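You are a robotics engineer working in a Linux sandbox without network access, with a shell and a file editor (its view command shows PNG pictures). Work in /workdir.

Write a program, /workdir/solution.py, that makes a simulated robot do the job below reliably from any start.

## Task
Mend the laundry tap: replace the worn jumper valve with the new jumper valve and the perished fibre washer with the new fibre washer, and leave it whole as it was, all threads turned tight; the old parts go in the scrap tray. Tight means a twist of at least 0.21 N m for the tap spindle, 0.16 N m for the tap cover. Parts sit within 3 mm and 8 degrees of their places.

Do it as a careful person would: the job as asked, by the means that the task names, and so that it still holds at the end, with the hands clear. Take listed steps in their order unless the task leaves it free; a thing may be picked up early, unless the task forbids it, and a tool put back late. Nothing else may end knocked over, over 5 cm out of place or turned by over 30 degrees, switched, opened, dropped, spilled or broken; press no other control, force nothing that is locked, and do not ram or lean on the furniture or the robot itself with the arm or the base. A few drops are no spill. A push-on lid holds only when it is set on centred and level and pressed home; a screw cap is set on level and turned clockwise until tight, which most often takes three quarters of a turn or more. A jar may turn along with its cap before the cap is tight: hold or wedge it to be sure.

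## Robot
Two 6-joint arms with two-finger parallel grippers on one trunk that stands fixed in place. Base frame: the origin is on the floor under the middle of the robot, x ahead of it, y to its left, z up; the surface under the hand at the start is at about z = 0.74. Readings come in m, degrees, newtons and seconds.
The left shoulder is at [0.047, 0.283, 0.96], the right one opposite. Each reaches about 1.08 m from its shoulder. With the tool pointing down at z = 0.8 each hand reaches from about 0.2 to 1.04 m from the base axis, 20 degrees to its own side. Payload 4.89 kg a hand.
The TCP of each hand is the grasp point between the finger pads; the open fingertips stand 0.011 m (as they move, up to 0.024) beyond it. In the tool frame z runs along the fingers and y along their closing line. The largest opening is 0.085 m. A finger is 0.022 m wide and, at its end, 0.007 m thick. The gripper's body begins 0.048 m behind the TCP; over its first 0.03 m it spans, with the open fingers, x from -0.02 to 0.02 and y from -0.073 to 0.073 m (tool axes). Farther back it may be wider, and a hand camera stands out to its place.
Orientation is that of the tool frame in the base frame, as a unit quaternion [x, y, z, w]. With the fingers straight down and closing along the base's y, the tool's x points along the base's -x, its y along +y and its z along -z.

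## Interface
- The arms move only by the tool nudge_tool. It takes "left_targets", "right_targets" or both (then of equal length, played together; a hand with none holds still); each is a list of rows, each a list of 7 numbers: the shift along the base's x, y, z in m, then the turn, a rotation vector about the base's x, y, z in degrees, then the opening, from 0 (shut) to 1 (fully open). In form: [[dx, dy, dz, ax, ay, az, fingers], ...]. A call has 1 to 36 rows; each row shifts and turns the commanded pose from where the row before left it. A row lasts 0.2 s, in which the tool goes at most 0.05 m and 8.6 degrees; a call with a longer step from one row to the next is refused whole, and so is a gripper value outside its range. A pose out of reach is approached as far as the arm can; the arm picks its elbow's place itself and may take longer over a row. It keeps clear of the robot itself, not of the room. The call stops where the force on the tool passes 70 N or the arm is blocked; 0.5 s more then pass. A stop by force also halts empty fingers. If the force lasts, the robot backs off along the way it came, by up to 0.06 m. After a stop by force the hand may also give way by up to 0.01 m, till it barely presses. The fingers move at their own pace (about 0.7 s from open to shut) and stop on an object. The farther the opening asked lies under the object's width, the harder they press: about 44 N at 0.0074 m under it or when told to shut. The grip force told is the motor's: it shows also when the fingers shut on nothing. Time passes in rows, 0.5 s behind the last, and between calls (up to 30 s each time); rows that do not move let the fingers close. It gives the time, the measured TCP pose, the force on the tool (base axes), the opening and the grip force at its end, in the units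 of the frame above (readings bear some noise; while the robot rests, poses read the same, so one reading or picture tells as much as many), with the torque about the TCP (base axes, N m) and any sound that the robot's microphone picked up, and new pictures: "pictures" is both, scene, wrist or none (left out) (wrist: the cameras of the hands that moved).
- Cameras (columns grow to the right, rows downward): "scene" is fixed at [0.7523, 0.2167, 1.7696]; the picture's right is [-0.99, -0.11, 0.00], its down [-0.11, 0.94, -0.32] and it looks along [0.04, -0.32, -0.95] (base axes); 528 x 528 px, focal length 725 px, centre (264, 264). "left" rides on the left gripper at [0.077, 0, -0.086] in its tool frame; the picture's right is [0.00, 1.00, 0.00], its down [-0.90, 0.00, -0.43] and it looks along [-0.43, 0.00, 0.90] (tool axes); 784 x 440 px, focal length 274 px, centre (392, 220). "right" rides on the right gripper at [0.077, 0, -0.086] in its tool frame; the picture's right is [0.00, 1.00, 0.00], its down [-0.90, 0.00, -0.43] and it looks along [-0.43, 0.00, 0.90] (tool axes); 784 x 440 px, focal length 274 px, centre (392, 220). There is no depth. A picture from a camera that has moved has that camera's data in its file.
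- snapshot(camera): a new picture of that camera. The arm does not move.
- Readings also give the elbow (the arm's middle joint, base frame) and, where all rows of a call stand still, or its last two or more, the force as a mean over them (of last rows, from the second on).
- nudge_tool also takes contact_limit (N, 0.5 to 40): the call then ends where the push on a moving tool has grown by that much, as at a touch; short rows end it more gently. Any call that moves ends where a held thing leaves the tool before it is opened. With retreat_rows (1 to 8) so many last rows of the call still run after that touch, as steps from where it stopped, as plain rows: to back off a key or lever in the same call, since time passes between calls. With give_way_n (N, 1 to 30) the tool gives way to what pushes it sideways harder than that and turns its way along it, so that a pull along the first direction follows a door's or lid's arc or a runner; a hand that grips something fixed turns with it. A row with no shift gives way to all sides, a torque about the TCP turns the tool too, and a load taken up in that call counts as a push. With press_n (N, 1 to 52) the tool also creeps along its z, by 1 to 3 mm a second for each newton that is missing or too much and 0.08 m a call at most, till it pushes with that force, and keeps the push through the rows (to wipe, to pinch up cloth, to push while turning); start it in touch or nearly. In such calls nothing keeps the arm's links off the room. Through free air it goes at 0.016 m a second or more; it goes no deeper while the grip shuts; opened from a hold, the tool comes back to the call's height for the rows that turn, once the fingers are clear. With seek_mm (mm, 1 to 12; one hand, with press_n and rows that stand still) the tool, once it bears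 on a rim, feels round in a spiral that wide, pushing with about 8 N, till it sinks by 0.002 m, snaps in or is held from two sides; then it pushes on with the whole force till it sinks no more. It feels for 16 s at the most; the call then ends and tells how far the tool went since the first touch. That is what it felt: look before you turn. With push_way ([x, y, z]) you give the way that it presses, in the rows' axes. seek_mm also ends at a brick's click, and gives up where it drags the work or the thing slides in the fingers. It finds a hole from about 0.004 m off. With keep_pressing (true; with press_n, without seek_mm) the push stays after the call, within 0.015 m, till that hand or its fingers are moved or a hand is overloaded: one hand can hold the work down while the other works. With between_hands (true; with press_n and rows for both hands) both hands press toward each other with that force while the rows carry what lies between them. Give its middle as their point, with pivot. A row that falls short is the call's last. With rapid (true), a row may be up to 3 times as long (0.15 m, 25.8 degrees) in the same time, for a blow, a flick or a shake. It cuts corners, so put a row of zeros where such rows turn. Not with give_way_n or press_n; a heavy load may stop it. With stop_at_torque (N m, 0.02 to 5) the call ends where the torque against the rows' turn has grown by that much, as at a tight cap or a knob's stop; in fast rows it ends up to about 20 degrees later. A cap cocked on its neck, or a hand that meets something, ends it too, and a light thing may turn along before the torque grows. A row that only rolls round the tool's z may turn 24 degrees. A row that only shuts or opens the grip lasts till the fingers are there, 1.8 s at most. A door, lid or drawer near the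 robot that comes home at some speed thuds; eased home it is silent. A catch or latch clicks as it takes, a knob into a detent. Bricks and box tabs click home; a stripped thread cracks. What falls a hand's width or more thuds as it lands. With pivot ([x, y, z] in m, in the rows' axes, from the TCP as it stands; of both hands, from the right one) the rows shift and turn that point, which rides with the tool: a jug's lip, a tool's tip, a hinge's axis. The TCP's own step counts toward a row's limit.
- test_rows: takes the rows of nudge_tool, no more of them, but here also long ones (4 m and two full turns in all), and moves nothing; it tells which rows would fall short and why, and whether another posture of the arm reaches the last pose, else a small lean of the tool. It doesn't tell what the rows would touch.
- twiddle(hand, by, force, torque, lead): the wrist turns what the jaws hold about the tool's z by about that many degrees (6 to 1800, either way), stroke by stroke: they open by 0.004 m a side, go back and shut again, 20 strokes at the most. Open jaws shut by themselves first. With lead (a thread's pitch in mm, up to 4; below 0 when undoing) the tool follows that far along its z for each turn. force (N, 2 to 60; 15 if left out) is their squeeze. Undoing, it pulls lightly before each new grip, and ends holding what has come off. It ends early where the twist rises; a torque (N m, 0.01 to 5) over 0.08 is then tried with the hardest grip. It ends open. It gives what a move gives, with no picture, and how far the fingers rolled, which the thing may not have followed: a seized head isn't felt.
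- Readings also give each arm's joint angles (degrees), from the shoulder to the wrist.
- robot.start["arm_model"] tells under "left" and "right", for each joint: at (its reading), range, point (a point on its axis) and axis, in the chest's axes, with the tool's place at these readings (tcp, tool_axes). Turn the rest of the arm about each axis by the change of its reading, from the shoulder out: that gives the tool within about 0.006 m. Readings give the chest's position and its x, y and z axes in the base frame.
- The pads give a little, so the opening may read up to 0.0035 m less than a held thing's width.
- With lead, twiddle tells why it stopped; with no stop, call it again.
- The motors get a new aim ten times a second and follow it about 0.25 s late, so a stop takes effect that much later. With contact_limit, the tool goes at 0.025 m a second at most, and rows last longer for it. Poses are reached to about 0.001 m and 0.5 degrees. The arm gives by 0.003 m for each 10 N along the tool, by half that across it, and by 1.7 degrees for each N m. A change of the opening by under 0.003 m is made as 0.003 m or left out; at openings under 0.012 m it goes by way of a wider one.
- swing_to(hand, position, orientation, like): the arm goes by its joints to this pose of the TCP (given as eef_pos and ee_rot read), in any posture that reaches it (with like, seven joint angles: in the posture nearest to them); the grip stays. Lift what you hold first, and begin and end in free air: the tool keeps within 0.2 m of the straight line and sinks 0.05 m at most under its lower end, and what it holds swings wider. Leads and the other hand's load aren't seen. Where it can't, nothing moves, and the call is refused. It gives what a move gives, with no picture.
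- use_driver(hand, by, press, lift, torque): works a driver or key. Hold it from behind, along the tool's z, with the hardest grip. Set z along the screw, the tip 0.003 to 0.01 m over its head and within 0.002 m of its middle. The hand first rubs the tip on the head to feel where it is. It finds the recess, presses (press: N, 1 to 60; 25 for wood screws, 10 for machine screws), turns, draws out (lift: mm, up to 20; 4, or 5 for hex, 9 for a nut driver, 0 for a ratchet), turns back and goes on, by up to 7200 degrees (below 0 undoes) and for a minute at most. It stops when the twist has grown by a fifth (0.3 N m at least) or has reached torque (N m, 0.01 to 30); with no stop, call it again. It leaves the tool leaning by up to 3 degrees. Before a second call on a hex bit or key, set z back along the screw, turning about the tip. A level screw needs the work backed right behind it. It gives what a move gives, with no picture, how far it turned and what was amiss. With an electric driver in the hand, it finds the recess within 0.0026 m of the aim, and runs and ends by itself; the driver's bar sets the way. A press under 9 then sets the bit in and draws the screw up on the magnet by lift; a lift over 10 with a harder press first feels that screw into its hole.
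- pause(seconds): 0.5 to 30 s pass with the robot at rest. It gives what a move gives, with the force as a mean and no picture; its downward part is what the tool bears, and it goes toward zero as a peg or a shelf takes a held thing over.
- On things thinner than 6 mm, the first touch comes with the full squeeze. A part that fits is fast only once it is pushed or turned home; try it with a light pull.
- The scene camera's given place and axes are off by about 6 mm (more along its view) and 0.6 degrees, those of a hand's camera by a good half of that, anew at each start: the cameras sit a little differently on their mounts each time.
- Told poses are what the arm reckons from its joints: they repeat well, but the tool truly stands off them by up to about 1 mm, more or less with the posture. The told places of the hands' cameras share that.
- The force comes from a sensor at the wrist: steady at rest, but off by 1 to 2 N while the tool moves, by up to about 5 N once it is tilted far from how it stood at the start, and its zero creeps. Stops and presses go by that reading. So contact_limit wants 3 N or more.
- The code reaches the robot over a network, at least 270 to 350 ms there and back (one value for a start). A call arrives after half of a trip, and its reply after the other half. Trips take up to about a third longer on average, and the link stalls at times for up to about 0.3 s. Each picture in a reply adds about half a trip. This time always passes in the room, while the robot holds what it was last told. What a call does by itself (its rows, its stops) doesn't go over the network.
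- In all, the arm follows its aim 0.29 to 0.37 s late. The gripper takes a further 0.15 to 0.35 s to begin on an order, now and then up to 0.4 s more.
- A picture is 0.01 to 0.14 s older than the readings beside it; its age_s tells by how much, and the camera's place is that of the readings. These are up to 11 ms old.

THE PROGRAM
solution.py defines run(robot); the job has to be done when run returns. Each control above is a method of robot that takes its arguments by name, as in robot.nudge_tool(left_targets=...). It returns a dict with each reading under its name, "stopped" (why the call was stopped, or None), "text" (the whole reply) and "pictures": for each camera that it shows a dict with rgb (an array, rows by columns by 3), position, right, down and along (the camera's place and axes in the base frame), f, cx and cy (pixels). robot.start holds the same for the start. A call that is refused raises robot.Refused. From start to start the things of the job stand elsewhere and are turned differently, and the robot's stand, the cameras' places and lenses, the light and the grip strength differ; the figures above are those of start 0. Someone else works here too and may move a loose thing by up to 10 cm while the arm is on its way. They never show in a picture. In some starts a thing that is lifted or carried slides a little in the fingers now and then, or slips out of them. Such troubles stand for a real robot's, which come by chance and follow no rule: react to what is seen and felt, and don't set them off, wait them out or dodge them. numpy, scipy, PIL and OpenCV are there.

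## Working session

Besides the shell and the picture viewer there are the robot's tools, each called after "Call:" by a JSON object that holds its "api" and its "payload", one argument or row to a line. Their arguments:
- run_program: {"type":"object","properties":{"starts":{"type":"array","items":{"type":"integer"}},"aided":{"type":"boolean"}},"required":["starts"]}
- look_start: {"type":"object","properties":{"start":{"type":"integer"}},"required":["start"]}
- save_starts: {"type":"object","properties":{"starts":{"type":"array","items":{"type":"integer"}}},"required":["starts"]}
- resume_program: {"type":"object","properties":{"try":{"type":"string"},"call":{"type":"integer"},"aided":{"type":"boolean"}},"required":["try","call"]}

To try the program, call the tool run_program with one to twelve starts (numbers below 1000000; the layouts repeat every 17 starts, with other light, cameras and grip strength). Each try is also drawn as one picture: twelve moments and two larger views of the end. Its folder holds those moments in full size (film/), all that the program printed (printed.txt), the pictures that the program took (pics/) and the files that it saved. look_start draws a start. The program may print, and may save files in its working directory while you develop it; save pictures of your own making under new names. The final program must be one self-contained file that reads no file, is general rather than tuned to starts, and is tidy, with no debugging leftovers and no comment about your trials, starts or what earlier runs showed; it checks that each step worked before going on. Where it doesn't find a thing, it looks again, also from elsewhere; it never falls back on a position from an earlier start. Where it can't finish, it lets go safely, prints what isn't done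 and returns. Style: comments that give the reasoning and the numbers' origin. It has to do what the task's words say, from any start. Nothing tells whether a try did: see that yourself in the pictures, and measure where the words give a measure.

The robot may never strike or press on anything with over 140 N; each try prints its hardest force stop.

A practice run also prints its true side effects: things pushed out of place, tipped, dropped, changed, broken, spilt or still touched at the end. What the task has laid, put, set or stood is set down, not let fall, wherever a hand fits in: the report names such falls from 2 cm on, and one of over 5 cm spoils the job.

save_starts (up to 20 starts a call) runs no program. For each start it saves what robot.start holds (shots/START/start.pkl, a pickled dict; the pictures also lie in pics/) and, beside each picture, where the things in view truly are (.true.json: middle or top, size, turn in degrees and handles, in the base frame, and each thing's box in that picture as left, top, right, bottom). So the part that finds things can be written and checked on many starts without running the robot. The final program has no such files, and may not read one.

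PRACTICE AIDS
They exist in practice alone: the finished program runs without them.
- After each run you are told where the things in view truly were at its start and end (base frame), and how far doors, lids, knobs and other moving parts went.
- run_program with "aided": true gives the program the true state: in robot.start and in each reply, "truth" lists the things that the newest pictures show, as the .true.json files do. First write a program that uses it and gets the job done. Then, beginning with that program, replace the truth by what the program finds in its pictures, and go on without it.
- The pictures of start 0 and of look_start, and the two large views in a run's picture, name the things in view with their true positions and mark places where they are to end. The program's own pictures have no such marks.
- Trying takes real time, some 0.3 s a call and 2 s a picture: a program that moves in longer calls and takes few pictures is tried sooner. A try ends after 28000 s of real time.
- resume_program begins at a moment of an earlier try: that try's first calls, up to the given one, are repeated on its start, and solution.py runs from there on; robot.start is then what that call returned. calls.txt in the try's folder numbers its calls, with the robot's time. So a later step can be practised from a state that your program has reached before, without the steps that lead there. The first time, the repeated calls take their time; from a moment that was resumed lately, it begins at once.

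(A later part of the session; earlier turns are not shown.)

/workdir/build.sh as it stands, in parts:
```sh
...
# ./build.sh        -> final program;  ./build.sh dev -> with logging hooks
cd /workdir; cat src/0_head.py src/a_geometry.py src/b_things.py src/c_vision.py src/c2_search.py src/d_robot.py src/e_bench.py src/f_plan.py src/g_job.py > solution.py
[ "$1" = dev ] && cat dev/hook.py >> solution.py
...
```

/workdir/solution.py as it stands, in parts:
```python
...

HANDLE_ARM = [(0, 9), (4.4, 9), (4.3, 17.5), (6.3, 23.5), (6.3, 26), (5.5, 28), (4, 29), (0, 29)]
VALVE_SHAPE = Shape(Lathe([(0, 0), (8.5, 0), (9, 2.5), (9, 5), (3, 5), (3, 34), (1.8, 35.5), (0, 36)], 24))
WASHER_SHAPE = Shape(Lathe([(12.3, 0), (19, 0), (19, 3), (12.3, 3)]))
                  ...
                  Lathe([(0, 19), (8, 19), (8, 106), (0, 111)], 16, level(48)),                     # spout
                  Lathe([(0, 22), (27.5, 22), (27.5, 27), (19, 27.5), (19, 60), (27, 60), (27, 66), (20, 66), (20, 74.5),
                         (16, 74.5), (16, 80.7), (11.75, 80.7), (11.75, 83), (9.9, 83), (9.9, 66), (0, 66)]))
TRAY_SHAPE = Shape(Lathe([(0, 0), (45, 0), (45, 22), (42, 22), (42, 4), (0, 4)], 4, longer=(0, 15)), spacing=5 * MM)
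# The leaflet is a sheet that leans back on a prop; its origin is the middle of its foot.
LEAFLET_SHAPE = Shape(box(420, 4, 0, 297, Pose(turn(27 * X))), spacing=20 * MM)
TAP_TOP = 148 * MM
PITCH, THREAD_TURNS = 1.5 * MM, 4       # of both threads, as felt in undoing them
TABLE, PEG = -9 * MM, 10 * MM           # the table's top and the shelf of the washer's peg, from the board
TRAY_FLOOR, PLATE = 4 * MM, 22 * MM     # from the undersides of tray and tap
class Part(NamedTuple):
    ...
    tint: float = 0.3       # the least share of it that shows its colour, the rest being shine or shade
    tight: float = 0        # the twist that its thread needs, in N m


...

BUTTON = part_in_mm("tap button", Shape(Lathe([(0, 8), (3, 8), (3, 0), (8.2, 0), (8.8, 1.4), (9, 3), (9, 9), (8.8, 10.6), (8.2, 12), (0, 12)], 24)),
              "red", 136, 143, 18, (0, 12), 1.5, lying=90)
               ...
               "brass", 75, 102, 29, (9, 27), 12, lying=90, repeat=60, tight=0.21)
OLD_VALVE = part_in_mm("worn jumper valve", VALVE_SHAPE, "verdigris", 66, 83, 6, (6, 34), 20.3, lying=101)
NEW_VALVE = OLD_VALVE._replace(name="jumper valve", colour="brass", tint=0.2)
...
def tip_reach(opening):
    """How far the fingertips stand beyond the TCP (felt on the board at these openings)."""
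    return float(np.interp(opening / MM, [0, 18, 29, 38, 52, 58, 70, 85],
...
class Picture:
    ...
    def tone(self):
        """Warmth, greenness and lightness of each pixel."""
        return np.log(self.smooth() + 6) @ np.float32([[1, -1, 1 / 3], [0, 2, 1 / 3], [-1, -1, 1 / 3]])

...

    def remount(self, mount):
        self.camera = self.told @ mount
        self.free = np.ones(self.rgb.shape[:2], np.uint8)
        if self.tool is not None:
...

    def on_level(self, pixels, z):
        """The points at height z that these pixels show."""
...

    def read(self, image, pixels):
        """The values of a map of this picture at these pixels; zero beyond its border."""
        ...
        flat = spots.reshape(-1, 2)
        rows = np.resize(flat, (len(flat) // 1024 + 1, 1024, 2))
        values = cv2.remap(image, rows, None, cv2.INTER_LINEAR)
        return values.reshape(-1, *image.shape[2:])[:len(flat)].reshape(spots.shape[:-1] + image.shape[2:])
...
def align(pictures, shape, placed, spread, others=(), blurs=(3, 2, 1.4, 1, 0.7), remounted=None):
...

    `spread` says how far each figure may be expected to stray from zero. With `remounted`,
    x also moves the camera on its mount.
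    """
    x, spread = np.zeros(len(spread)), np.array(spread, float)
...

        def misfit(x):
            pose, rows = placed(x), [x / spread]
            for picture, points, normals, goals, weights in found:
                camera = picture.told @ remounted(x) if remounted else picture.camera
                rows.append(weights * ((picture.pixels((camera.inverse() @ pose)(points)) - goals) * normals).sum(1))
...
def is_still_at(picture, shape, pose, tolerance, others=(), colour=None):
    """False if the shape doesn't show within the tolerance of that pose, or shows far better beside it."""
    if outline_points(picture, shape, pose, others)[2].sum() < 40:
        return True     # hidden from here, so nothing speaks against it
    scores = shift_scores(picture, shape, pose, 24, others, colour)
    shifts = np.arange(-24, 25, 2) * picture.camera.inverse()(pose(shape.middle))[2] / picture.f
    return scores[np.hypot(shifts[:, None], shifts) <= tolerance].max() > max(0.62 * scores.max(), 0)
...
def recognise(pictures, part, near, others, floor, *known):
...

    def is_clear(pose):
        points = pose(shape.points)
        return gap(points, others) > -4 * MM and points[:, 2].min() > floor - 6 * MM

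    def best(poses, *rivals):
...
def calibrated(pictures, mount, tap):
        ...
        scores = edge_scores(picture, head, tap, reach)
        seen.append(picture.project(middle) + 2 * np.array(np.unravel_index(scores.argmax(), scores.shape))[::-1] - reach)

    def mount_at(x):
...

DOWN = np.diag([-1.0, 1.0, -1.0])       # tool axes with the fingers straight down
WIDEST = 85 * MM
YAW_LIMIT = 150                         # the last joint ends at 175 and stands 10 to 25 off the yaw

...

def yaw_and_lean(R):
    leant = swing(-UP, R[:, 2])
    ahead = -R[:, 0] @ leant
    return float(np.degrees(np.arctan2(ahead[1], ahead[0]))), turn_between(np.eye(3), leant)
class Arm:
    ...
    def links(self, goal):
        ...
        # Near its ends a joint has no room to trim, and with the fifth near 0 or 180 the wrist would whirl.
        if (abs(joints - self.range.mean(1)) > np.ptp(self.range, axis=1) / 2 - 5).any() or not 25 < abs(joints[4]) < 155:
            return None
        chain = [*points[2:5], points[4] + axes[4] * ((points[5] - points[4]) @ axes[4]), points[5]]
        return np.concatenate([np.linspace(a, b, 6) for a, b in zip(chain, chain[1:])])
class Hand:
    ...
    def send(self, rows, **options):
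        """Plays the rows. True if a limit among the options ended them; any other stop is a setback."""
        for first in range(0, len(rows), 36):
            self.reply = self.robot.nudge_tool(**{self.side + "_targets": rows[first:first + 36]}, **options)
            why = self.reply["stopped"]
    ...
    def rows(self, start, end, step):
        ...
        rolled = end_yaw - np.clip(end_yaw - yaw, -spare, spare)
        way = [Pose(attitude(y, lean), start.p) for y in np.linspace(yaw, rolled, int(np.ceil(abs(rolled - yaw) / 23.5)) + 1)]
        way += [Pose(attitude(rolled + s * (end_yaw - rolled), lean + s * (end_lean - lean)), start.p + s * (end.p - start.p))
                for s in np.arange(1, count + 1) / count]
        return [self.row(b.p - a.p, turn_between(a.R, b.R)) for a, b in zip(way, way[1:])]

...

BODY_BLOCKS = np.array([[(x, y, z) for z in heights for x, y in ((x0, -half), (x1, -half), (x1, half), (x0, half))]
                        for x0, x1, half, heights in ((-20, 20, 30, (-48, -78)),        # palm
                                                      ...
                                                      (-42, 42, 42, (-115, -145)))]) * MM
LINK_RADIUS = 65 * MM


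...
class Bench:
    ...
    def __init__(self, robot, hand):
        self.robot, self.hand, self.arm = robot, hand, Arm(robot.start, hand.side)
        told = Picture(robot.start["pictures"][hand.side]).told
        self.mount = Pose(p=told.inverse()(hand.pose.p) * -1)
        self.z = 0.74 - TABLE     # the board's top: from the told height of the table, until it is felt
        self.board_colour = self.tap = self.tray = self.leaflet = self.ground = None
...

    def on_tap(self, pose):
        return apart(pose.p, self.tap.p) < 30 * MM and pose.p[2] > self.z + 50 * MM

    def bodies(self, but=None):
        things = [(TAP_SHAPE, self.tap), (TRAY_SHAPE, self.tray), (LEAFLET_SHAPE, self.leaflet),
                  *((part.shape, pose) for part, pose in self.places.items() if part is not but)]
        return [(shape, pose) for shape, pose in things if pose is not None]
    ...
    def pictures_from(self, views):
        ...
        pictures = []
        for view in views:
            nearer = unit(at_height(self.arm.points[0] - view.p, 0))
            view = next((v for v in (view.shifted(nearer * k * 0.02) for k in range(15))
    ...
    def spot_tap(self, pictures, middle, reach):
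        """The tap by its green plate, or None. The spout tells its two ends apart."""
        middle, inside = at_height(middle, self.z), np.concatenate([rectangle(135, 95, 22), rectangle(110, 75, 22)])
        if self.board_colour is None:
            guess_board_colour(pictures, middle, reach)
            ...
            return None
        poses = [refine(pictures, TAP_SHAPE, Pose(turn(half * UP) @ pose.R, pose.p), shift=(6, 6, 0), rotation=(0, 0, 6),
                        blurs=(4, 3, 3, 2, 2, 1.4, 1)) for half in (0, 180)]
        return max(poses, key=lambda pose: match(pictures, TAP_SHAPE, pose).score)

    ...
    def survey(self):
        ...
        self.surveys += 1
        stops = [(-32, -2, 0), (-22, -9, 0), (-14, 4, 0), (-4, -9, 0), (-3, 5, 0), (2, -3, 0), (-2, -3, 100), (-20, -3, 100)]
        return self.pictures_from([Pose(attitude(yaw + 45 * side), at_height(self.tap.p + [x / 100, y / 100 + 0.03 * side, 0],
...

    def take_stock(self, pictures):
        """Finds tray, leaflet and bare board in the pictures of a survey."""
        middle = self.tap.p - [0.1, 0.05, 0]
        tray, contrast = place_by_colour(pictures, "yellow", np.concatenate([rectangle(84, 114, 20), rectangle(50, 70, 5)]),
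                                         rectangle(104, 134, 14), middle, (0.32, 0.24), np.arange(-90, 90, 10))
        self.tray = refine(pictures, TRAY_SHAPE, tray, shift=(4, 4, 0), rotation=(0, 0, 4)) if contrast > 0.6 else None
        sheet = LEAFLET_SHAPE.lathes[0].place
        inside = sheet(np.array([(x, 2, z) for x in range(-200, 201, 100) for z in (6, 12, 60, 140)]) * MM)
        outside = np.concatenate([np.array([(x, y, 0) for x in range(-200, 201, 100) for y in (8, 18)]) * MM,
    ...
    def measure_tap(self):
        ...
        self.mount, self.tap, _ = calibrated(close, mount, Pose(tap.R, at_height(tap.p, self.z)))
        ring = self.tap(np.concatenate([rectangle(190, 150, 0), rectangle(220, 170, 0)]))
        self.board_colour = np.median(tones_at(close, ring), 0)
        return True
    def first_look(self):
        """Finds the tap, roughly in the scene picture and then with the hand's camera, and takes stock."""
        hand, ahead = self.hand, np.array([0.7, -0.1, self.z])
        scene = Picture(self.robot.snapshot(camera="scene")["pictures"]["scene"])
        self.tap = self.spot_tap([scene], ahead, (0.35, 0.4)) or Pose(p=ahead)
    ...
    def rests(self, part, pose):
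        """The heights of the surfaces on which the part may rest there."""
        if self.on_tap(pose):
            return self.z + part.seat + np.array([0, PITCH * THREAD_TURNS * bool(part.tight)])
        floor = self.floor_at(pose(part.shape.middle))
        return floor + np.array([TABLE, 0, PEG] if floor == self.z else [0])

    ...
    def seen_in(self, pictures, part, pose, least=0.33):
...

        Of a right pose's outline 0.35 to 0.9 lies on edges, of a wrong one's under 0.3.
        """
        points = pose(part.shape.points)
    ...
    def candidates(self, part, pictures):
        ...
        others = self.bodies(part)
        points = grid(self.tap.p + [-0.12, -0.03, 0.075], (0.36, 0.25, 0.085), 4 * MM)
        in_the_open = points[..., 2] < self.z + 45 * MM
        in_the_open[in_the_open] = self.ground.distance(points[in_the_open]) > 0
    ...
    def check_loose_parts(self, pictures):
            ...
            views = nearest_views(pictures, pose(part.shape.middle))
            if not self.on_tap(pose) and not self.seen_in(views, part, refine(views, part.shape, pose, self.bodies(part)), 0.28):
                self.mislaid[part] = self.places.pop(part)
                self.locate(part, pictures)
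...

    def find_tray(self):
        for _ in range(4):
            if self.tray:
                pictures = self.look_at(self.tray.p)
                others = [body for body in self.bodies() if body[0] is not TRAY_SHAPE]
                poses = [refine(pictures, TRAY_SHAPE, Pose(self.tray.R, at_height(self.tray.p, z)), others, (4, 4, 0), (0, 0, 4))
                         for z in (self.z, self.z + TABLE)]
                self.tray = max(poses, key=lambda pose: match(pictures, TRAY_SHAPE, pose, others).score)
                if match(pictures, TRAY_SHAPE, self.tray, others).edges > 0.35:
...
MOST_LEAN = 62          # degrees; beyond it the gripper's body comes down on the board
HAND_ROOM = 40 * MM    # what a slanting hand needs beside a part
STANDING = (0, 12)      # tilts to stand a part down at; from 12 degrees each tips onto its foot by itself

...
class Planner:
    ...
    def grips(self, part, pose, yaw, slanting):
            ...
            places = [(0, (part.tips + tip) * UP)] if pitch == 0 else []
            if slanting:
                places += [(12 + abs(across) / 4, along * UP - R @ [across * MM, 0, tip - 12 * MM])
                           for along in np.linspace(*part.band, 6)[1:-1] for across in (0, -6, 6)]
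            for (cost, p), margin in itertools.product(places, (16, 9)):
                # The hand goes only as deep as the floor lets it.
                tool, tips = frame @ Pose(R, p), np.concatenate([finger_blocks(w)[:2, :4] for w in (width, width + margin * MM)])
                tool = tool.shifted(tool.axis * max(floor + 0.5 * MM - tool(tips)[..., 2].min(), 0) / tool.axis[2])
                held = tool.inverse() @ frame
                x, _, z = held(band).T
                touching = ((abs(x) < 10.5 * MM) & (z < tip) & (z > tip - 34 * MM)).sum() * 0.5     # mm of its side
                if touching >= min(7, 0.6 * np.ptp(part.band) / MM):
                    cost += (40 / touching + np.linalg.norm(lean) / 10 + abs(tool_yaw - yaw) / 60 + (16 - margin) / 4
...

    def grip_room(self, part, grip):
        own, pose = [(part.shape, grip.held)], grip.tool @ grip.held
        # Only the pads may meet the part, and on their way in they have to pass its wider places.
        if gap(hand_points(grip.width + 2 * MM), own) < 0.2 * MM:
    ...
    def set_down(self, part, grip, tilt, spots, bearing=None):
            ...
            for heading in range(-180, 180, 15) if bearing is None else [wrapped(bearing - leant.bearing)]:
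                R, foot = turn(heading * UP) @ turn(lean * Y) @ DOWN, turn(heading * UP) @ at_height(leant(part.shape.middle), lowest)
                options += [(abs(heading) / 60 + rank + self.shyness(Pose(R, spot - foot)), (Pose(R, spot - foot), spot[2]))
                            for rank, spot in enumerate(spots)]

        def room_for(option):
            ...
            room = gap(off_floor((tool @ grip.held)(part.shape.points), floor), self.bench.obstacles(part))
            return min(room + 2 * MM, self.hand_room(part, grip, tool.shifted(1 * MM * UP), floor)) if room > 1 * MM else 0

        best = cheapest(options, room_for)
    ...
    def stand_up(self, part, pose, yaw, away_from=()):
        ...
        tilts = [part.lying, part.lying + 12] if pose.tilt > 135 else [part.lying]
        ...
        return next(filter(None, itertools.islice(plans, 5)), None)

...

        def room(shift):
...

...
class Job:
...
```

```bash
cd /workdir; cat > /tmp/tidy1.py <<'EOF'
exec(open('/workdir/dev/sub.py').read())
open('/workdir/src/0_head.py','w').write('''"""Mends the laundry tap: a new jumper valve and fibre washer go in, the old ones into the scrap tray.

The tap is a stack. From the top: a push-in button, the cross handle, the screwed-on cover, the
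screwed-in spindle, and under that the valve in the bore and the washer on the rim. The right hand
takes it down in this order, stands the good parts on the board, and builds it up again.

Seeing. There is no depth, so each thing is a model of turned bodies whose edges are fitted to three
or more pictures from the hand's camera. Colours only say where to search, and tell old from new.
The camera's mount is measured on the tap itself and the board's height is felt, which leaves errors
of about 1 mm.

Doing. Each step is "look, act, look again", till a look shows the part where it belongs; threads
and button are also tried by feel. What has slipped or been moved is searched for, and what has
fallen over is stood up again with slanting grips.

Units are m, degrees, N and N m, and poses are in the base frame, unless a comment says otherwise.
"""
''')
# ---- things
sub('b_things','''                  Lathe([(0, 22), (27.5, 22), (27.5, 27), (19, 27.5), (19, 60), (27, 60), (27, 66), (20, 66), (20, 74.5),
                         (16, 74.5), (16, 80.7), (11.75, 80.7), (11.75, 83), (9.9, 83), (9.9, 66), (0, 66)]))
TRAY_SHAPE = Shape(Lathe([(0, 0), (45, 0), (45, 22), (42, 22), (42, 4), (0, 4)], 4, longer=(0, 15)), spacing=5 * MM)
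''','''                  Lathe([(0, 22), (27.5, 22), (27.5, 27), (19, 27.5), (19, 60), (27, 60), (27, 66),     # body
                         (20, 66), (20, 74.5), (16, 74.5), (16, 80.7), (11.75, 80.7), (11.75, 83),
                         (9.9, 83), (9.9, 66), (0, 66)]))
TRAY_SHAPE = Shape(Lathe([(0, 0), (45, 0), (45, 22), (42, 22), (42, 4), (0, 4)], 4, longer=(0, 15)), spacing=5 * MM)
''')
sub('b_things','''HANDLE_ARM = [(0, 9), (4.4, 9), (4.3, 17.5), (6.3, 23.5), (6.3, 26), (5.5, 28), (4, 29), (0, 29)]
''','''BUTTON_SHAPE = Shape(Lathe([(0, 8), (3, 8), (3, 0), (8.2, 0), (8.8, 1.4), (9, 3), (9, 9), (8.8, 10.6), (8.2, 12),
                            (0, 12)], 24))
HANDLE_ARM = [(0, 9), (4.4, 9), (4.3, 17.5), (6.3, 23.5), (6.3, 26), (5.5, 28), (4, 29), (0, 29)]
HANDLE_SHAPE = Shape(Lathe([(5.3, 0), (10.8, 0), (11.5, 0.7), (11.5, 18.5), (10, 20), (5.3, 20)]),
                     *(Lathe(HANDLE_ARM, 20, level(11, bearing)) for bearing in (0, 90, 180, 270)))
COVER_SHAPE = Shape(Lathe([(21.5, 0), (26, 0), (26, 37), (23.5, 38), (23.5, 42), (17, 42), (17, 46), (10.5, 46),
                           (10.5, 40), (21.5, 37)]))
SPINDLE_SHAPE = Shape(Lathe([(0, 27), (4, 27), (4, 0), (9.5, 0), (9.5, 40), (4.6, 40), (4.6, 61), (2.7, 61),
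                             (2.7, 67), (2, 68), (0, 68)], 24),
                      Lathe([(5, 9), (14.5, 9), (14.5, 27), (5, 27)], 6))                           # hexagon
''')
between('b_things','BUTTON = part_in_mm(','OLD_VALVE = part_in_mm','''# The entry is the top of the spindle (143), of the tap's rim (83) or of the valve's stem (102). The tips
# are chosen for the longest hold that keeps the fingers off what is under the part on the tap.
BUTTON = part_in_mm("tap button", BUTTON_SHAPE, "red", 136, 143, 18, (0, 12), 1.5, lying=90)
HANDLE = part_in_mm("cross handle", HANDLE_SHAPE, "chrome", 116, 143, 58, (7, 15), 2, repeat=90)
COVER = part_in_mm("tap cover", COVER_SHAPE, "chrome", 66, 143, 52, (0, 37), 14.5, lying=90, tight=0.16)
SPINDLE = part_in_mm("tap spindle", SPINDLE_SHAPE, "brass", 75, 102, 29, (9, 27), 12, lying=90, repeat=60, tight=0.21)
''')
sub('b_things','''TAP_TOP = 148 * MM
PITCH, THREAD_TURNS = 1.5 * MM, 4       # of both threads, as felt in undoing them
''','''TAP_TOP = 148 * MM                      # of the button
PITCH, THREAD_TURNS = 1.5 * MM, 4       # both threads rise by 6 mm in four turns, and are then free
''')
sub('b_things','''    tight: float = 0        # the twist that its thread needs, in N m
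''','''    tight: float = 0        # the twist that the task asks for on its thread
''')
# ---- vision
between('c_vision','    def on_level(self, pixels, z):','    def read(self, image, pixels):','')
sub('c_vision','''"""How far the fingertips stand beyond the TCP (felt on the board at these openings)."""''',
 '''"""How far the fingertips stand beyond the TCP: the linkage swings them from the told 11 mm out to 24."""''')
sub('c_vision','''        rows = np.resize(flat, (len(flat) // 1024 + 1, 1024, 2))
''','''        rows = np.resize(flat, (len(flat) // 1024 + 1, 1024, 2))        # remap takes under 32767 to a row
''')
sub('c_vision','''        """Warmth, greenness and lightness of each pixel."""
''','''        """Warmth, greenness and lightness of each pixel; adding 6 keeps grain in the dark from giving colours."""
''')
sub('c_vision','''    def remount(self, mount):
        self.camera''','''    def remount(self, mount):
        """Places the camera by that mount, and marks what the hand itself covers."""
        self.camera''')
sub('c_vision','''    `spread` says how far each figure may be expected to stray from zero. With `remounted`,
    x also moves the camera on its mount.
''','''    `spread` says how far each figure may be expected to stray from zero. Each round looks for edges
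    in a narrower band (`blurs`, in pixels). With `remounted`, x also moves the camera on its mount.
''')
# ---- search
sub('c2_search','''        seen.append(picture.project(middle) + 2 * np.array(np.unravel_index(scores.argmax(), scores.shape))[::-1] - reach)
''','''        row, column = np.unravel_index(scores.argmax(), scores.shape)
        seen.append(picture.project(middle) + 2 * np.array([column, row]) - reach)
''')
sub('c2_search','''    def misfit(x):
        return np.concatenate([x / [0.5, 0.5, 0.5, 5, 5, 5, 20, 20, 5]] + [
''','''    def misfit(x):
        # The mount is told to be off by some 0.4 degrees and 4 mm, and the tap is known to 2 cm so far.
        return np.concatenate([x / [0.5, 0.5, 0.5, 5, 5, 5, 20, 20, 5]] + [
''')
sub('c2_search','''    """False if the shape doesn't show within the tolerance of that pose, or shows far better beside it."""
''','''    """False if the shape doesn't show within the tolerance of that pose, or shows far better beside it.

    A turned shape that is shifted along its axis keeps about half of its score, hence the 0.62.
    """
''')
sub('c2_search','''    def is_clear(pose):
        points = pose(shape.points)
        return''','''    def is_clear(pose):
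        """Things don't reach into each other by more than the errors of their poses."""
        points = pose(shape.points)
        return''')
# ---- robot
sub('d_robot','''        if (abs(joints - self.range.mean(1)) > np.ptp(self.range, axis=1) / 2 - 5).any() or not 25 < abs(joints[4]) < 155:
            return None
''','''        spare = np.ptp(self.range, axis=1) / 2 - abs(joints - self.range.mean(1))
        if spare.min() < 5 or not 25 < abs(joints[4]) < 155:
            return None
''')
sub('d_robot','''        way = [Pose(attitude(y, lean), start.p) for y in np.linspace(yaw, rolled, int(np.ceil(abs(rolled - yaw) / 23.5)) + 1)]
        way += [Pose(attitude(rolled + s * (end_yaw - rolled), lean + s * (end_lean - lean)), start.p + s * (end.p - start.p))
                for s in np.arange(1, count + 1) / count]
''','''        rolls = int(np.ceil(abs(rolled - yaw) / 23.5))
        way = [Pose(attitude(y, lean), start.p) for y in np.linspace(yaw, rolled, rolls + 1)]
        way += [Pose(attitude(rolled + s * (end_yaw - rolled), lean + s * (end_lean - lean)),
                     start.p + s * (end.p - start.p)) for s in np.arange(1, count + 1) / count]
''')
sub('d_robot','''DOWN = np.diag([-1.0, 1.0, -1.0])       # tool axes with the fingers straight down
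WIDEST = 85 * MM
''','''DOWN = np.diag([-1.0, 1.0, -1.0])       # tool axes with the fingers straight down
WIDEST = 85 * MM                        # the told opening
''')
sub('d_robot','''def yaw_and_lean(R):
''','''def yaw_and_lean(R):
    """The reverse of `attitude`."""
''')
sub('d_robot','''        for first in range(0, len(rows), 36):
''','''        for first in range(0, len(rows), 36):       # the most that a call takes
''')
# ---- bench
sub('e_bench','''BODY_BLOCKS = np.array(''','''# The hand behind the fingers, as blocks in tool axes (mm): from the told sizes and the camera's told place.
BODY_BLOCKS = np.array(''')
sub('e_bench','''LINK_RADIUS = 65 * MM
''','''LINK_RADIUS = 65 * MM       # of forearm and wrist, from the scene picture and rounded up
''')
sub('e_bench','''        told = Picture(robot.start["pictures"][hand.side]).told
''','''        told = Picture(robot.start["pictures"][hand.side]).told
        # The camera's true pose, from the TCP in its told axes; the told one will do until it is measured.
''')
sub('e_bench','''    def on_tap(self, pose):
        return''','''    def on_tap(self, pose):
        """Over the tap's body (27 mm in radius), and higher than anything that stands on its plate."""
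        return''')
sub('e_bench','''    def bodies(self, but=None):
        things''','''    def bodies(self, but=None):
        """The (shape, pose) of each thing whose place is known; the tap comes first."""
        things''')
sub('e_bench','''        for view in views:
            nearer''','''        for view in views:
            nearer''')
sub('e_bench','''        middle, inside = at_height(middle, self.z), np.concatenate([rectangle(135, 95, 22), rectangle(110, 75, 22)])
''','''        # The plate's top is 150 by 110 mm, so these rings lie just within it, and the third just around it.
        middle, inside = at_height(middle, self.z), np.concatenate([rectangle(135, 95, 22), rectangle(110, 75, 22)])
''')
sub('e_bench','''        poses = [refine(pictures, TAP_SHAPE, Pose(turn(half * UP) @ pose.R, pose.p), shift=(6, 6, 0), rotation=(0, 0, 6),
                        blurs=(4, 3, 3, 2, 2, 1.4, 1)) for half in (0, 180)]
''','''        poses = [refine(pictures, TAP_SHAPE, Pose(turn(half * UP) @ pose.R, pose.p), shift=(6, 6, 0),
                        rotation=(0, 0, 6), blurs=(4, 3, 3, 2, 2, 1.4, 1)) for half in (0, 180)]
''')
between('e_bench','        stops = [(-32, -2, 0),','    def take_stock','''        # In cm from the tap, and yaw: each spot of the board shows in several, and the last two look round the tap.
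        stops = [(-32, -2, 0), (-22, -9, 0), (-14, 4, 0), (-4, -9, 0), (-3, 5, 0), (2, -3, 0),
                 (-2, -3, 100), (-20, -3, 100)]
        middle = at_height(self.tap.p + 0.03 * side * Y, self.high + 0.01)
        return self.pictures_from([Pose(attitude(yaw + 45 * side), middle + [x / 100, y / 100, 0])
                                   for x, y, yaw in stops])

''')
sub('e_bench','''        middle = self.tap.p - [0.1, 0.05, 0]
        tray, contrast = place_by_colour(pictures, "yellow", np.concatenate([rectangle(84, 114, 20), rectangle(50, 70, 5)]),
                                         rectangle(104, 134, 14), middle, (0.32, 0.24), np.arange(-90, 90, 10))
''','''        # The tray is 90 by 120 mm: its rim and floor are yellow, a ring round it isn't.
        inside = np.concatenate([rectangle(84, 114, 20), rectangle(50, 70, 5)])
        tray, contrast = place_by_colour(pictures, "yellow", inside, rectangle(104, 134, 14),
                                         self.tap.p - [0.1, 0.05, 0], (0.32, 0.24), np.arange(-90, 90, 10))
''')
sub('e_bench','''        sheet = LEAFLET_SHAPE.lathes[0].place
''','''        # The leaflet stands behind the board's right edge, and is tall enough to be in the hand's way.
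        sheet = LEAFLET_SHAPE.lathes[0].place
''')
sub('e_bench','''        ring = self.tap(np.concatenate([rectangle(190, 150, 0), rectangle(220, 170, 0)]))
''','''        ring = self.tap(np.concatenate([rectangle(190, 150, 0), rectangle(220, 170, 0)]))     # board, round the plate
''')
sub('e_bench','''        hand, ahead = self.hand, np.array([0.7, -0.1, self.z])
''','''        hand, ahead = self.hand, np.array([0.7, -0.1, self.z])      # the middle of the table, to search from
''')
sub('e_bench','''        Of a right pose's outline 0.35 to 0.9 lies on edges, of a wrong one's under 0.3.
''','''        Of a right pose's outline 0.35 to 0.9 lies on edges, of a wrong one's under 0.3. The far pictures
        of a survey are held to 0.28 only, as a close look follows. Under 120 pixels of outline fit anything.
''')
sub('e_bench','''        points = grid(self.tap.p + [-0.12, -0.03, 0.075], (0.36, 0.25, 0.085), 4 * MM)
''','''        # The board from the robot's end to past the tap, with some table on each side, and up to the tap's top.
        points = grid(self.tap.p + [-0.12, -0.03, 0.075], (0.36, 0.25, 0.085), 4 * MM)
''')
sub('e_bench','''            if not self.on_tap(pose) and not self.seen_in(views, part, refine(views, part.shape, pose, self.bodies(part)), 0.28):
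                self.mislaid''','''            if self.on_tap(pose):
                continue
            if not self.seen_in(views, part, refine(views, part.shape, pose, self.bodies(part)), 0.28):
                self.mislaid''')
sub('e_bench','''    def find_tray(self):
''','''    def find_tray(self):
        """The tray's pose from a close look. It may stand on the board or beside it."""
''')
sub('e_bench','''                poses = [refine(pictures, TRAY_SHAPE, Pose(self.tray.R, at_height(self.tray.p, z)), others, (4, 4, 0), (0, 0, 4))
                         for z in (self.z, self.z + TABLE)]
''','''                poses = [refine(pictures, TRAY_SHAPE, Pose(self.tray.R, at_height(self.tray.p, z)), others,
                                (4, 4, 0), (0, 0, 4)) for z in (self.z, self.z + TABLE)]
''')
# ---- plan
sub('f_plan','''HAND_ROOM = 40 * MM    # what a slanting hand needs beside a part
''','''HAND_ROOM = 40 * MM     # what a slanting hand needs beside a part
''')
sub('f_plan','''            if slanting:
                places +=''','''            if slanting:    # the part's axis crosses the pads 12 mm from their tips, at or beside their middle
                places +=''')
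sub('f_plan','''            for (cost, p), margin in itertools.product(places, (16, 9)):
                # The hand goes only as deep as the floor lets it.
                tool, tips = frame @ Pose(R, p), np.concatenate([finger_blocks(w)[:2, :4] for w in (width, width + margin * MM)])
''','''            # The fingers come in 16 mm wider than the part, or 9 where it is narrow.
            for (cost, p), margin in itertools.product(places, (16, 9)):
                # The hand goes only as deep as the floor lets it.
                tool = frame @ Pose(R, p)
                tips = np.concatenate([finger_blocks(w)[:2, :4] for w in (width, width + margin * MM)])
''')
sub('f_plan','''                touching = ((abs(x) < 10.5 * MM) & (z < tip) & (z > tip - 34 * MM)).sum() * 0.5     # mm of its side
''','''                # How many mm of its side lie on the pads, which are 22 by 38 mm; on under 7 it would swivel.
                touching = ((abs(x) < 10.5 * MM) & (z < tip) & (z > tip - 34 * MM)).sum() * 0.5
''')
sub('f_plan','''                R, foot = turn(heading * UP) @ turn(lean * Y) @ DOWN, turn(heading * UP) @ at_height(leant(part.shape.middle), lowest)
                options += [(abs(heading) / 60 + rank + self.shyness(Pose(R, spot - foot)), (Pose(R, spot - foot), spot[2]))
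                            for rank, spot in enumerate(spots)]
''','''                R = turn(heading * UP) @ turn(lean * Y) @ DOWN
                foot = turn(heading * UP) @ at_height(leant(part.shape.middle), lowest)
                for rank, spot in enumerate(spots):
                    tool = Pose(R, spot - foot)
                    options.append((abs(heading) / 60 + rank + self.shyness(tool), (tool, spot[2])))
''')
sub('f_plan','''            return min(room + 2 * MM, self.hand_room(part, grip, tool.shifted(1 * MM * UP), floor)) if room > 1 * MM else 0
''','''            if room <= 1 * MM:
                return 0
            return min(room + 2 * MM, self.hand_room(part, grip, tool.shifted(1 * MM * UP), floor))
''')
sub('f_plan','''        plans = (self.transfer(part, pose, yaw, tilts, [spot], bearing) for spot, bearing in self.lay_downs(part, spots))
''','''        plans = (self.transfer(part, pose, yaw, tilts, [spot], bearing)
                 for spot, bearing in self.lay_downs(part, spots))
''')
sub('f_plan','''        worth[(np.minimum(room, ground.room) < part.width / 2 + 3 * MM) | (ground.points[..., 0] > bench.tap.p[0] + 0.02)] = -1
''','''        worth[np.minimum(room, ground.room) < part.width / 2 + 3 * MM] = -1
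        worth[ground.points[..., 0] > bench.tap.p[0] + 0.02] = -1       # beyond the tap the arm's reach gets short
''')
sub('f_plan','''        spots = self.bench.tray(np.outer((-24, 24, -12, 12) if part is OLD_WASHER else (30, -30, 15, -15), Y) * MM + TRAY_FLOOR * UP)
''','''        along = (-24, 24, -12, 12) if part is OLD_WASHER else (30, -30, 15, -15)       # mm; it is 114 long inside
        spots = self.bench.tray(np.outer(along, Y) * MM + TRAY_FLOOR * UP)
''')
sub('f_plan','''    def grip_room(self, part, grip):
''','''    def grip_room(self, part, grip):
        """The least gap in taking that grip, to the part itself as well as to other things."""
''')
sub('f_plan','''        def room(shift):
            above''','''        def room(shift):
            """Over 25 mm is of no more use, and being within the arm's reach is worth 6."""
            above''')
# ---- job
sub('g_job','''        """Lowers the part till it is felt to rest; the 12 mm each way allow for a slide in the fingers."""
''','''        """Lowers the part till it is felt to rest, and lets go. It may have slid by up to 12 mm in the fingers."""
''')
sub('g_job','''        return ([("stand the jumper valve ready", NEW_VALVE, self.is_aside, self.put_aside)]
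                + [(f"take off the {part.name}", part, self.is_aside, self.put_aside) for part in TAKING_OFF]
                + [(f"put the {part.name} in the tray", part, self.is_scrapped, self.scrap) for part in SCRAP]
                + [(f"fit the {part.name}", part, self.is_fitted, self.fit) for part in FITTING]
                + [(f"check that the {part.name} is in the tray", part, self.is_scrapped, self.scrap) for part in SCRAP])
''','''        # Something may fall into the tray or move it meanwhile, so the scrap gets a last look.
        return ([("stand the jumper valve ready", NEW_VALVE, self.is_aside, self.put_aside)]
                + [(f"take off the {part.name}", part, self.is_aside, self.put_aside) for part in TAKING_OFF]
                + [(f"put the {part.name} in the tray", part, self.is_scrapped, self.scrap) for part in SCRAP]
                + [(f"fit the {part.name}", part, self.is_fitted, self.fit) for part in FITTING]
                + [(f"check on the {part.name}", part, self.is_scrapped, self.scrap) for part in SCRAP])
''')
sub('g_job','''    def steps(self):
''','''    def steps(self):
        """The job as (its words, part, test that it is done, step toward that)."""
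''')
sub('g_job','''    def carry(self, part, plan):
''','''    def carry(self, part, plan):
        """Carries out a planned (grip, place); where there is none, makes room for one."""
''')
sub('g_job','''        """Turns the part anticlockwise under a pull of about 5 N, until it follows that pull."""
''','''        """Turns the part anticlockwise under a pull of about 5 N, until it follows that pull.

        The arm gives 3 mm for 10 N, so an aim 2 mm ahead of the thread makes the pull. `rest` is the force's zero.
        """
''')
sub('g_job','''        """Turns the part clockwise from the start of its thread until the twist is twice what is asked."""
''','''        """Turns the part clockwise from the start of its thread until the twist is twice what is asked.

        A stroke ends at 0.15 N m, over the thread's own drag; the rest is put on in steps of 1.5 degrees,
        and read while the hand stands still. The first stroke pushes with about 8 N, for the thread to catch.
        """
''')
sub('g_job','''            yaw = YAW_LIMIT - (YAW_LIMIT + 3 - hand.yaw) % 60 + 3
''','''            yaw = YAW_LIMIT - (YAW_LIMIT + 3 - hand.yaw) % 60 + 3       # as far back as whole flats allow
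''')
sub('g_job','''            hand.send([hand.row()] * 15, press_n=48)
''','''            hand.send([hand.row()] * 15, press_n=48)        # push fits are told to take up to 45 N
''')
sub('g_job','''        x, y, z = self.bench.find_tray().inverse()(pose(part.shape.points)).T
''','''        # All of it within the tray's outline, and down on its floor or on the other old part.
        x, y, z = self.bench.find_tray().inverse()(pose(part.shape.points)).T
''')
sub('g_job','''    def scrap(self, part, pose):
''','''    def scrap(self, part, pose):
        """Sets the part down in the tray, or on the board first if no grip does for both."""
''')
sub('g_job','''        if hand.feel((max(rise, 0) + 5 * MM) * UP, limit=12):
''','''        if hand.feel((max(rise, 0) + 5 * MM) * UP, limit=12):       # under half of the tap's 27 N
''')
EOF
python /tmp/tidy1.py && ./build.sh && awk 'length>120 {print FILENAME":"FNR": "$0}' src/*.py; python dev/unused.py; grep -n -i -E "trial|start[s ]|run[s ]|earlier|tries|tried" solution.py
```

```text
1895 solution.py
unused var is_aside part
13:and button are also tried by feel. What has slipped or been moved is searched for, and what has
170:        run = edges[:, 1] - edges[:, 0]
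177:        self.runs, self.normals = (run / count[:, None])[which], edges[which, 2:]
396:        nearest = np.linalg.norm(np.cross(start - shape.middle, way), axis=1)
409:    points, half = shape.points[which], shape.runs[which] / 2
410:    run = picture.project(pose(points + half)) - picture.project(pose(points - half))
762:    """A step didn't work out; after a new look it can be tried again."""
796:        for _ in range(25):     # Newton steps from the start posture, which keeps the elbow up
917:        self.mislaid = {}               # part: an earlier place at which a survey didn't show it
1061:        # The hand starts over the leaflet's top, and comes down only once it is above the board.
1469:            down = start + np.outer((0.02, 0.05, 0.1), UP)[:, None]
1470:            for points in (start, down, start + np.outer((0.25, 0.5, 0.75, 1), shift)[:, None]):
1661:        """Rolls by that many degrees, following the thread; `lead` more at the start keeps a light pull or push."""
1686:        """Turns the part clockwise from the start of its thread until the twist is twice what is asked.
1697:            # Fast rows overrun a stop, so the stroke that should end the thread is slow.
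1725:        """Presses the button home with the shut fingertips, and tries it with a pull of about 4 N."""
1729:        for trial in (True, False):
1733:            if trial:
```

```bash
cd /workdir; cat runs/0[34]*/log.txt 2>/dev/null | grep " still " | python -c "
import sys,numpy as np
T=[];F=[]
for l in sys.stdin:
    w=l.split(); n,b=float(w[-3]),float(w[-1])
    (T if w[2]=='True' else F).append(n/max(b,1e-6))
print(len(T),np.percentile(T,[0,0.2,1,5,50])); print(np.round(sorted(F),2))"
```

```text
1796 [0.         0.76434018 1.         1.         1.        ]
[-4.38e+08 -9.90e+07 -9.40e-01 -8.00e-02  0.00e+00  0.00e+00  0.00e+00
  0.00e+00  0.00e+00  0.00e+00  0.00e+00  0.00e+00  0.00e+00  0.00e+00
  0.00e+00  0.00e+00  0.00e+00  0.00e+00  0.00e+00  6.00e-02  3.60e-01]
```

View /workdir/start0/pics/000_scene.png

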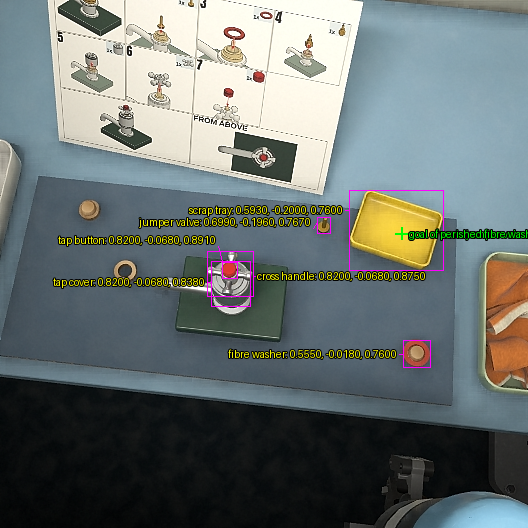

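```bash
cd /workdir; cat > /tmp/tidy2.py <<'EOF'
exec(open('/workdir/dev/sub.py').read())
sub('c2_search','''    A turned shape that is shifted along its axis keeps about half of its score, hence the 0.62.
''','''    The right place gets over 0.75 of the best score, a wrong one under 0.4; the limit lies between.
''')
sub('e_bench','''LINK_RADIUS = 65 * MM       # of forearm and wrist, from the scene picture and rounded up
''','''LINK_RADIUS = 65 * MM       # of forearm and wrist; it isn't told, so this is a generous estimate
''')
sub('e_bench','''"""Over the tap's body (27 mm in radius), and higher than anything that stands on its plate."""''','''"""Over the tap's body (27 mm in radius), with its foot well above the plate."""''')
sub('g_job','''        for trial in (True, False):
''','''        for then_pull in (True, False):     # the pull may lift it a little, so a second press follows
''')
sub('g_job','''            if trial:
''','''            if then_pull:
''')
EOF
python /tmp/tidy2.py && ./build.sh && awk 'length>120 {print FILENAME":"FNR": "$0}' src/*.py
cat > dev/astdiff.py <<'E'
import ast,sys,difflib
def norm(f):
    t=ast.parse(open(f).read())
    for n in ast.walk(t):
        if isinstance(n,(ast.FunctionDef,ast.ClassDef,ast.Module)) and ast.get_docstring(n): n.body=n.body[1:]
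    return ast.unparse(t).split('\n')
print('\n'.join(l[:230] for l in difflib.unified_diff(norm(sys.argv[1]),norm(sys.argv[2]),lineterm='',n=0) if not l.startswith('@@')))
E
python dev/astdiff.py /tmp/sol_before_tidy.py solution.py; python -c "
import importlib.util as u; s=u.spec_from_file_location('s','/workdir/solution.py'); m=u.module_from_spec(s); s.loader.exec_module(m); print('ok')"; rm -rf __pycache__
```

```text
1895 solution.py
--- 
+++ 
+BUTTON_SHAPE = Shape(Lathe([(0, 8), (3, 8), (3, 0), (8.2, 0), (8.8, 1.4), (9, 3), (9, 9), (8.8, 10.6), (8.2, 12), (0, 12)], 24))
+HANDLE_SHAPE = Shape(Lathe([(5.3, 0), (10.8, 0), (11.5, 0.7), (11.5, 18.5), (10, 20), (5.3, 20)]), *(Lathe(HANDLE_ARM, 20, level(11, bearing)) for bearing in (0, 90, 180, 270)))
+COVER_SHAPE = Shape(Lathe([(21.5, 0), (26, 0), (26, 37), (23.5, 38), (23.5, 42), (17, 42), (17, 46), (10.5, 46), (10.5, 40), (21.5, 37)]))
+SPINDLE_SHAPE = Shape(Lathe([(0, 27), (4, 27), (4, 0), (9.5, 0), (9.5, 40), (4.6, 40), (4.6, 61), (2.7, 61), (2.7, 67), (2, 68), (0, 68)], 24), Lathe([(5, 9), (14.5, 9), (14.5, 27), (5, 27)], 6))
-BUTTON = part_in_mm('tap button', Shape(Lathe([(0, 8), (3, 8), (3, 0), (8.2, 0), (8.8, 1.4), (9, 3), (9, 9), (8.8, 10.6), (8.2, 12), (0, 12)], 24)), 'red', 136, 143, 18, (0, 12), 1.5, lying=90)
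-HANDLE = part_in_mm('cross handle', Shape(Lathe([(5.3, 0), (10.8, 0), (11.5, 0.7), (11.5, 18.5), (10, 20), (5.3, 20)]), *(Lathe(HANDLE_ARM, 20, level(11, bearing)) for bearing in (0, 90, 180, 270))), 'chrome', 116, 143, 58, (7, 1
-COVER = part_in_mm('tap cover', Shape(Lathe([(21.5, 0), (26, 0), (26, 37), (23.5, 38), (23.5, 42), (17, 42), (17, 46), (10.5, 46), (10.5, 40), (21.5, 37)])), 'chrome', 66, 143, 52, (0, 37), 14.5, lying=90, tight=0.16)
-SPINDLE = part_in_mm('tap spindle', Shape(Lathe([(0, 27), (4, 27), (4, 0), (9.5, 0), (9.5, 40), (4.6, 40), (4.6, 61), (2.7, 61), (2.7, 67), (2, 68), (0, 68)], 24), Lathe([(5, 9), (14.5, 9), (14.5, 27), (5, 27)], 6)), 'brass', 75,
+BUTTON = part_in_mm('tap button', BUTTON_SHAPE, 'red', 136, 143, 18, (0, 12), 1.5, lying=90)
+HANDLE = part_in_mm('cross handle', HANDLE_SHAPE, 'chrome', 116, 143, 58, (7, 15), 2, repeat=90)
+COVER = part_in_mm('tap cover', COVER_SHAPE, 'chrome', 66, 143, 52, (0, 37), 14.5, lying=90, tight=0.16)
+SPINDLE = part_in_mm('tap spindle', SPINDLE_SHAPE, 'brass', 75, 102, 29, (9, 27), 12, lying=90, repeat=60, tight=0.21)
-    def on_level(self, pixels, z):
-        rays = np.insert((pixels - self.centre) / self.f, 2, 1, axis=-1) @ self.camera.R.T
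-        return self.camera.p + rays * (z - self.camera.p[2]) / rays[..., 2:]
-
-        seen.append(picture.project(middle) + 2 * np.array(np.unravel_index(scores.argmax(), scores.shape))[::-1] - reach)
+        row, column = np.unravel_index(scores.argmax(), scores.shape)
+        seen.append(picture.project(middle) + 2 * np.array([column, row]) - reach)
-        if (abs(joints - self.range.mean(1)) > np.ptp(self.range, axis=1) / 2 - 5).any() or not 25 < abs(joints[4]) < 155:
+        spare = np.ptp(self.range, axis=1) / 2 - abs(joints - self.range.mean(1))
+        if spare.min() < 5 or not 25 < abs(joints[4]) < 155:
-        way = [Pose(attitude(y, lean), start.p) for y in np.linspace(yaw, rolled, int(np.ceil(abs(rolled - yaw) / 23.5)) + 1)]
+        rolls = int(np.ceil(abs(rolled - yaw) / 23.5))
+        way = [Pose(attitude(y, lean), start.p) for y in np.linspace(yaw, rolled, rolls + 1)]
-        return self.pictures_from([Pose(attitude(yaw + 45 * side), at_height(self.tap.p + [x / 100, y / 100 + 0.03 * side, 0], self.high + 0.01)) for x, y, yaw in stops])
+        middle = at_height(self.tap.p + 0.03 * side * Y, self.high + 0.01)
+        return self.pictures_from([Pose(attitude(yaw + 45 * side), middle + [x / 100, y / 100, 0]) for x, y, yaw in stops])
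-        middle = self.tap.p - [0.1, 0.05, 0]
-        tray, contrast = place_by_colour(pictures, 'yellow', np.concatenate([rectangle(84, 114, 20), rectangle(50, 70, 5)]), rectangle(104, 134, 14), middle, (0.32, 0.24), np.arange(-90, 90, 10))
+        inside = np.concatenate([rectangle(84, 114, 20), rectangle(50, 70, 5)])
+        tray, contrast = place_by_colour(pictures, 'yellow', inside, rectangle(104, 134, 14), self.tap.p - [0.1, 0.05, 0], (0.32, 0.24), np.arange(-90, 90, 10))
-            if not self.on_tap(pose) and (not self.seen_in(views, part, refine(views, part.shape, pose, self.bodies(part)), 0.28)):
+            if self.on_tap(pose):
+                continue
+            if not self.seen_in(views, part, refine(views, part.shape, pose, self.bodies(part)), 0.28):
-                tool, tips = (frame @ Pose(R, p), np.concatenate([finger_blocks(w)[:2, :4] for w in (width, width + margin * MM)]))
+                tool = frame @ Pose(R, p)
+                tips = np.concatenate([finger_blocks(w)[:2, :4] for w in (width, width + margin * MM)])
-                R, foot = (turn(heading * UP) @ turn(lean * Y) @ DOWN, turn(heading * UP) @ at_height(leant(part.shape.middle), lowest))
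-                options += [(abs(heading) / 60 + rank + self.shyness(Pose(R, spot - foot)), (Pose(R, spot - foot), spot[2])) for rank, spot in enumerate(spots)]
+                R = turn(heading * UP) @ turn(lean * Y) @ DOWN
+                foot = turn(heading * UP) @ at_height(leant(part.shape.middle), lowest)
+                for rank, spot in enumerate(spots):
+                    tool = Pose(R, spot - foot)
+                    options.append((abs(heading) / 60 + rank + self.shyness(tool), (tool, spot[2])))
-            return min(room + 2 * MM, self.hand_room(part, grip, tool.shifted(1 * MM * UP), floor)) if room > 1 * MM else 0
+            if room <= 1 * MM:
+                return 0
+            return min(room + 2 * MM, self.hand_room(part, grip, tool.shifted(1 * MM * UP), floor))
-        worth[(np.minimum(room, ground.room) < part.width / 2 + 3 * MM) | (ground.points[..., 0] > bench.tap.p[0] + 0.02)] = -1
+        worth[np.minimum(room, ground.room) < part.width / 2 + 3 * MM] = -1
+        worth[ground.points[..., 0] > bench.tap.p[0] + 0.02] = -1
-        spots = self.bench.tray(np.outer((-24, 24, -12, 12) if part is OLD_WASHER else (30, -30, 15, -15), Y) * MM + TRAY_FLOOR * UP)
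+        along = (-24, 24, -12, 12) if part is OLD_WASHER else (30, -30, 15, -15)
+        spots = self.bench.tray(np.outer(along, Y) * MM + TRAY_FLOOR * UP)
-        for trial in (True, False):
+        for then_pull in (True, False):
-            if trial:
+            if then_pull:
-        return [('stand the jumper valve ready', NEW_VALVE, self.is_aside, self.put_aside)] + [(f'take off the {part.name}', part, self.is_aside, self.put_aside) for part in TAKING_OFF] + [(f'put the {part.name} in the tray', par
+        return [('stand the jumper valve ready', NEW_VALVE, self.is_aside, self.put_aside)] + [(f'take off the {part.name}', part, self.is_aside, self.put_aside) for part in TAKING_OFF] + [(f'put the {part.name} in the tray', par
ok
```

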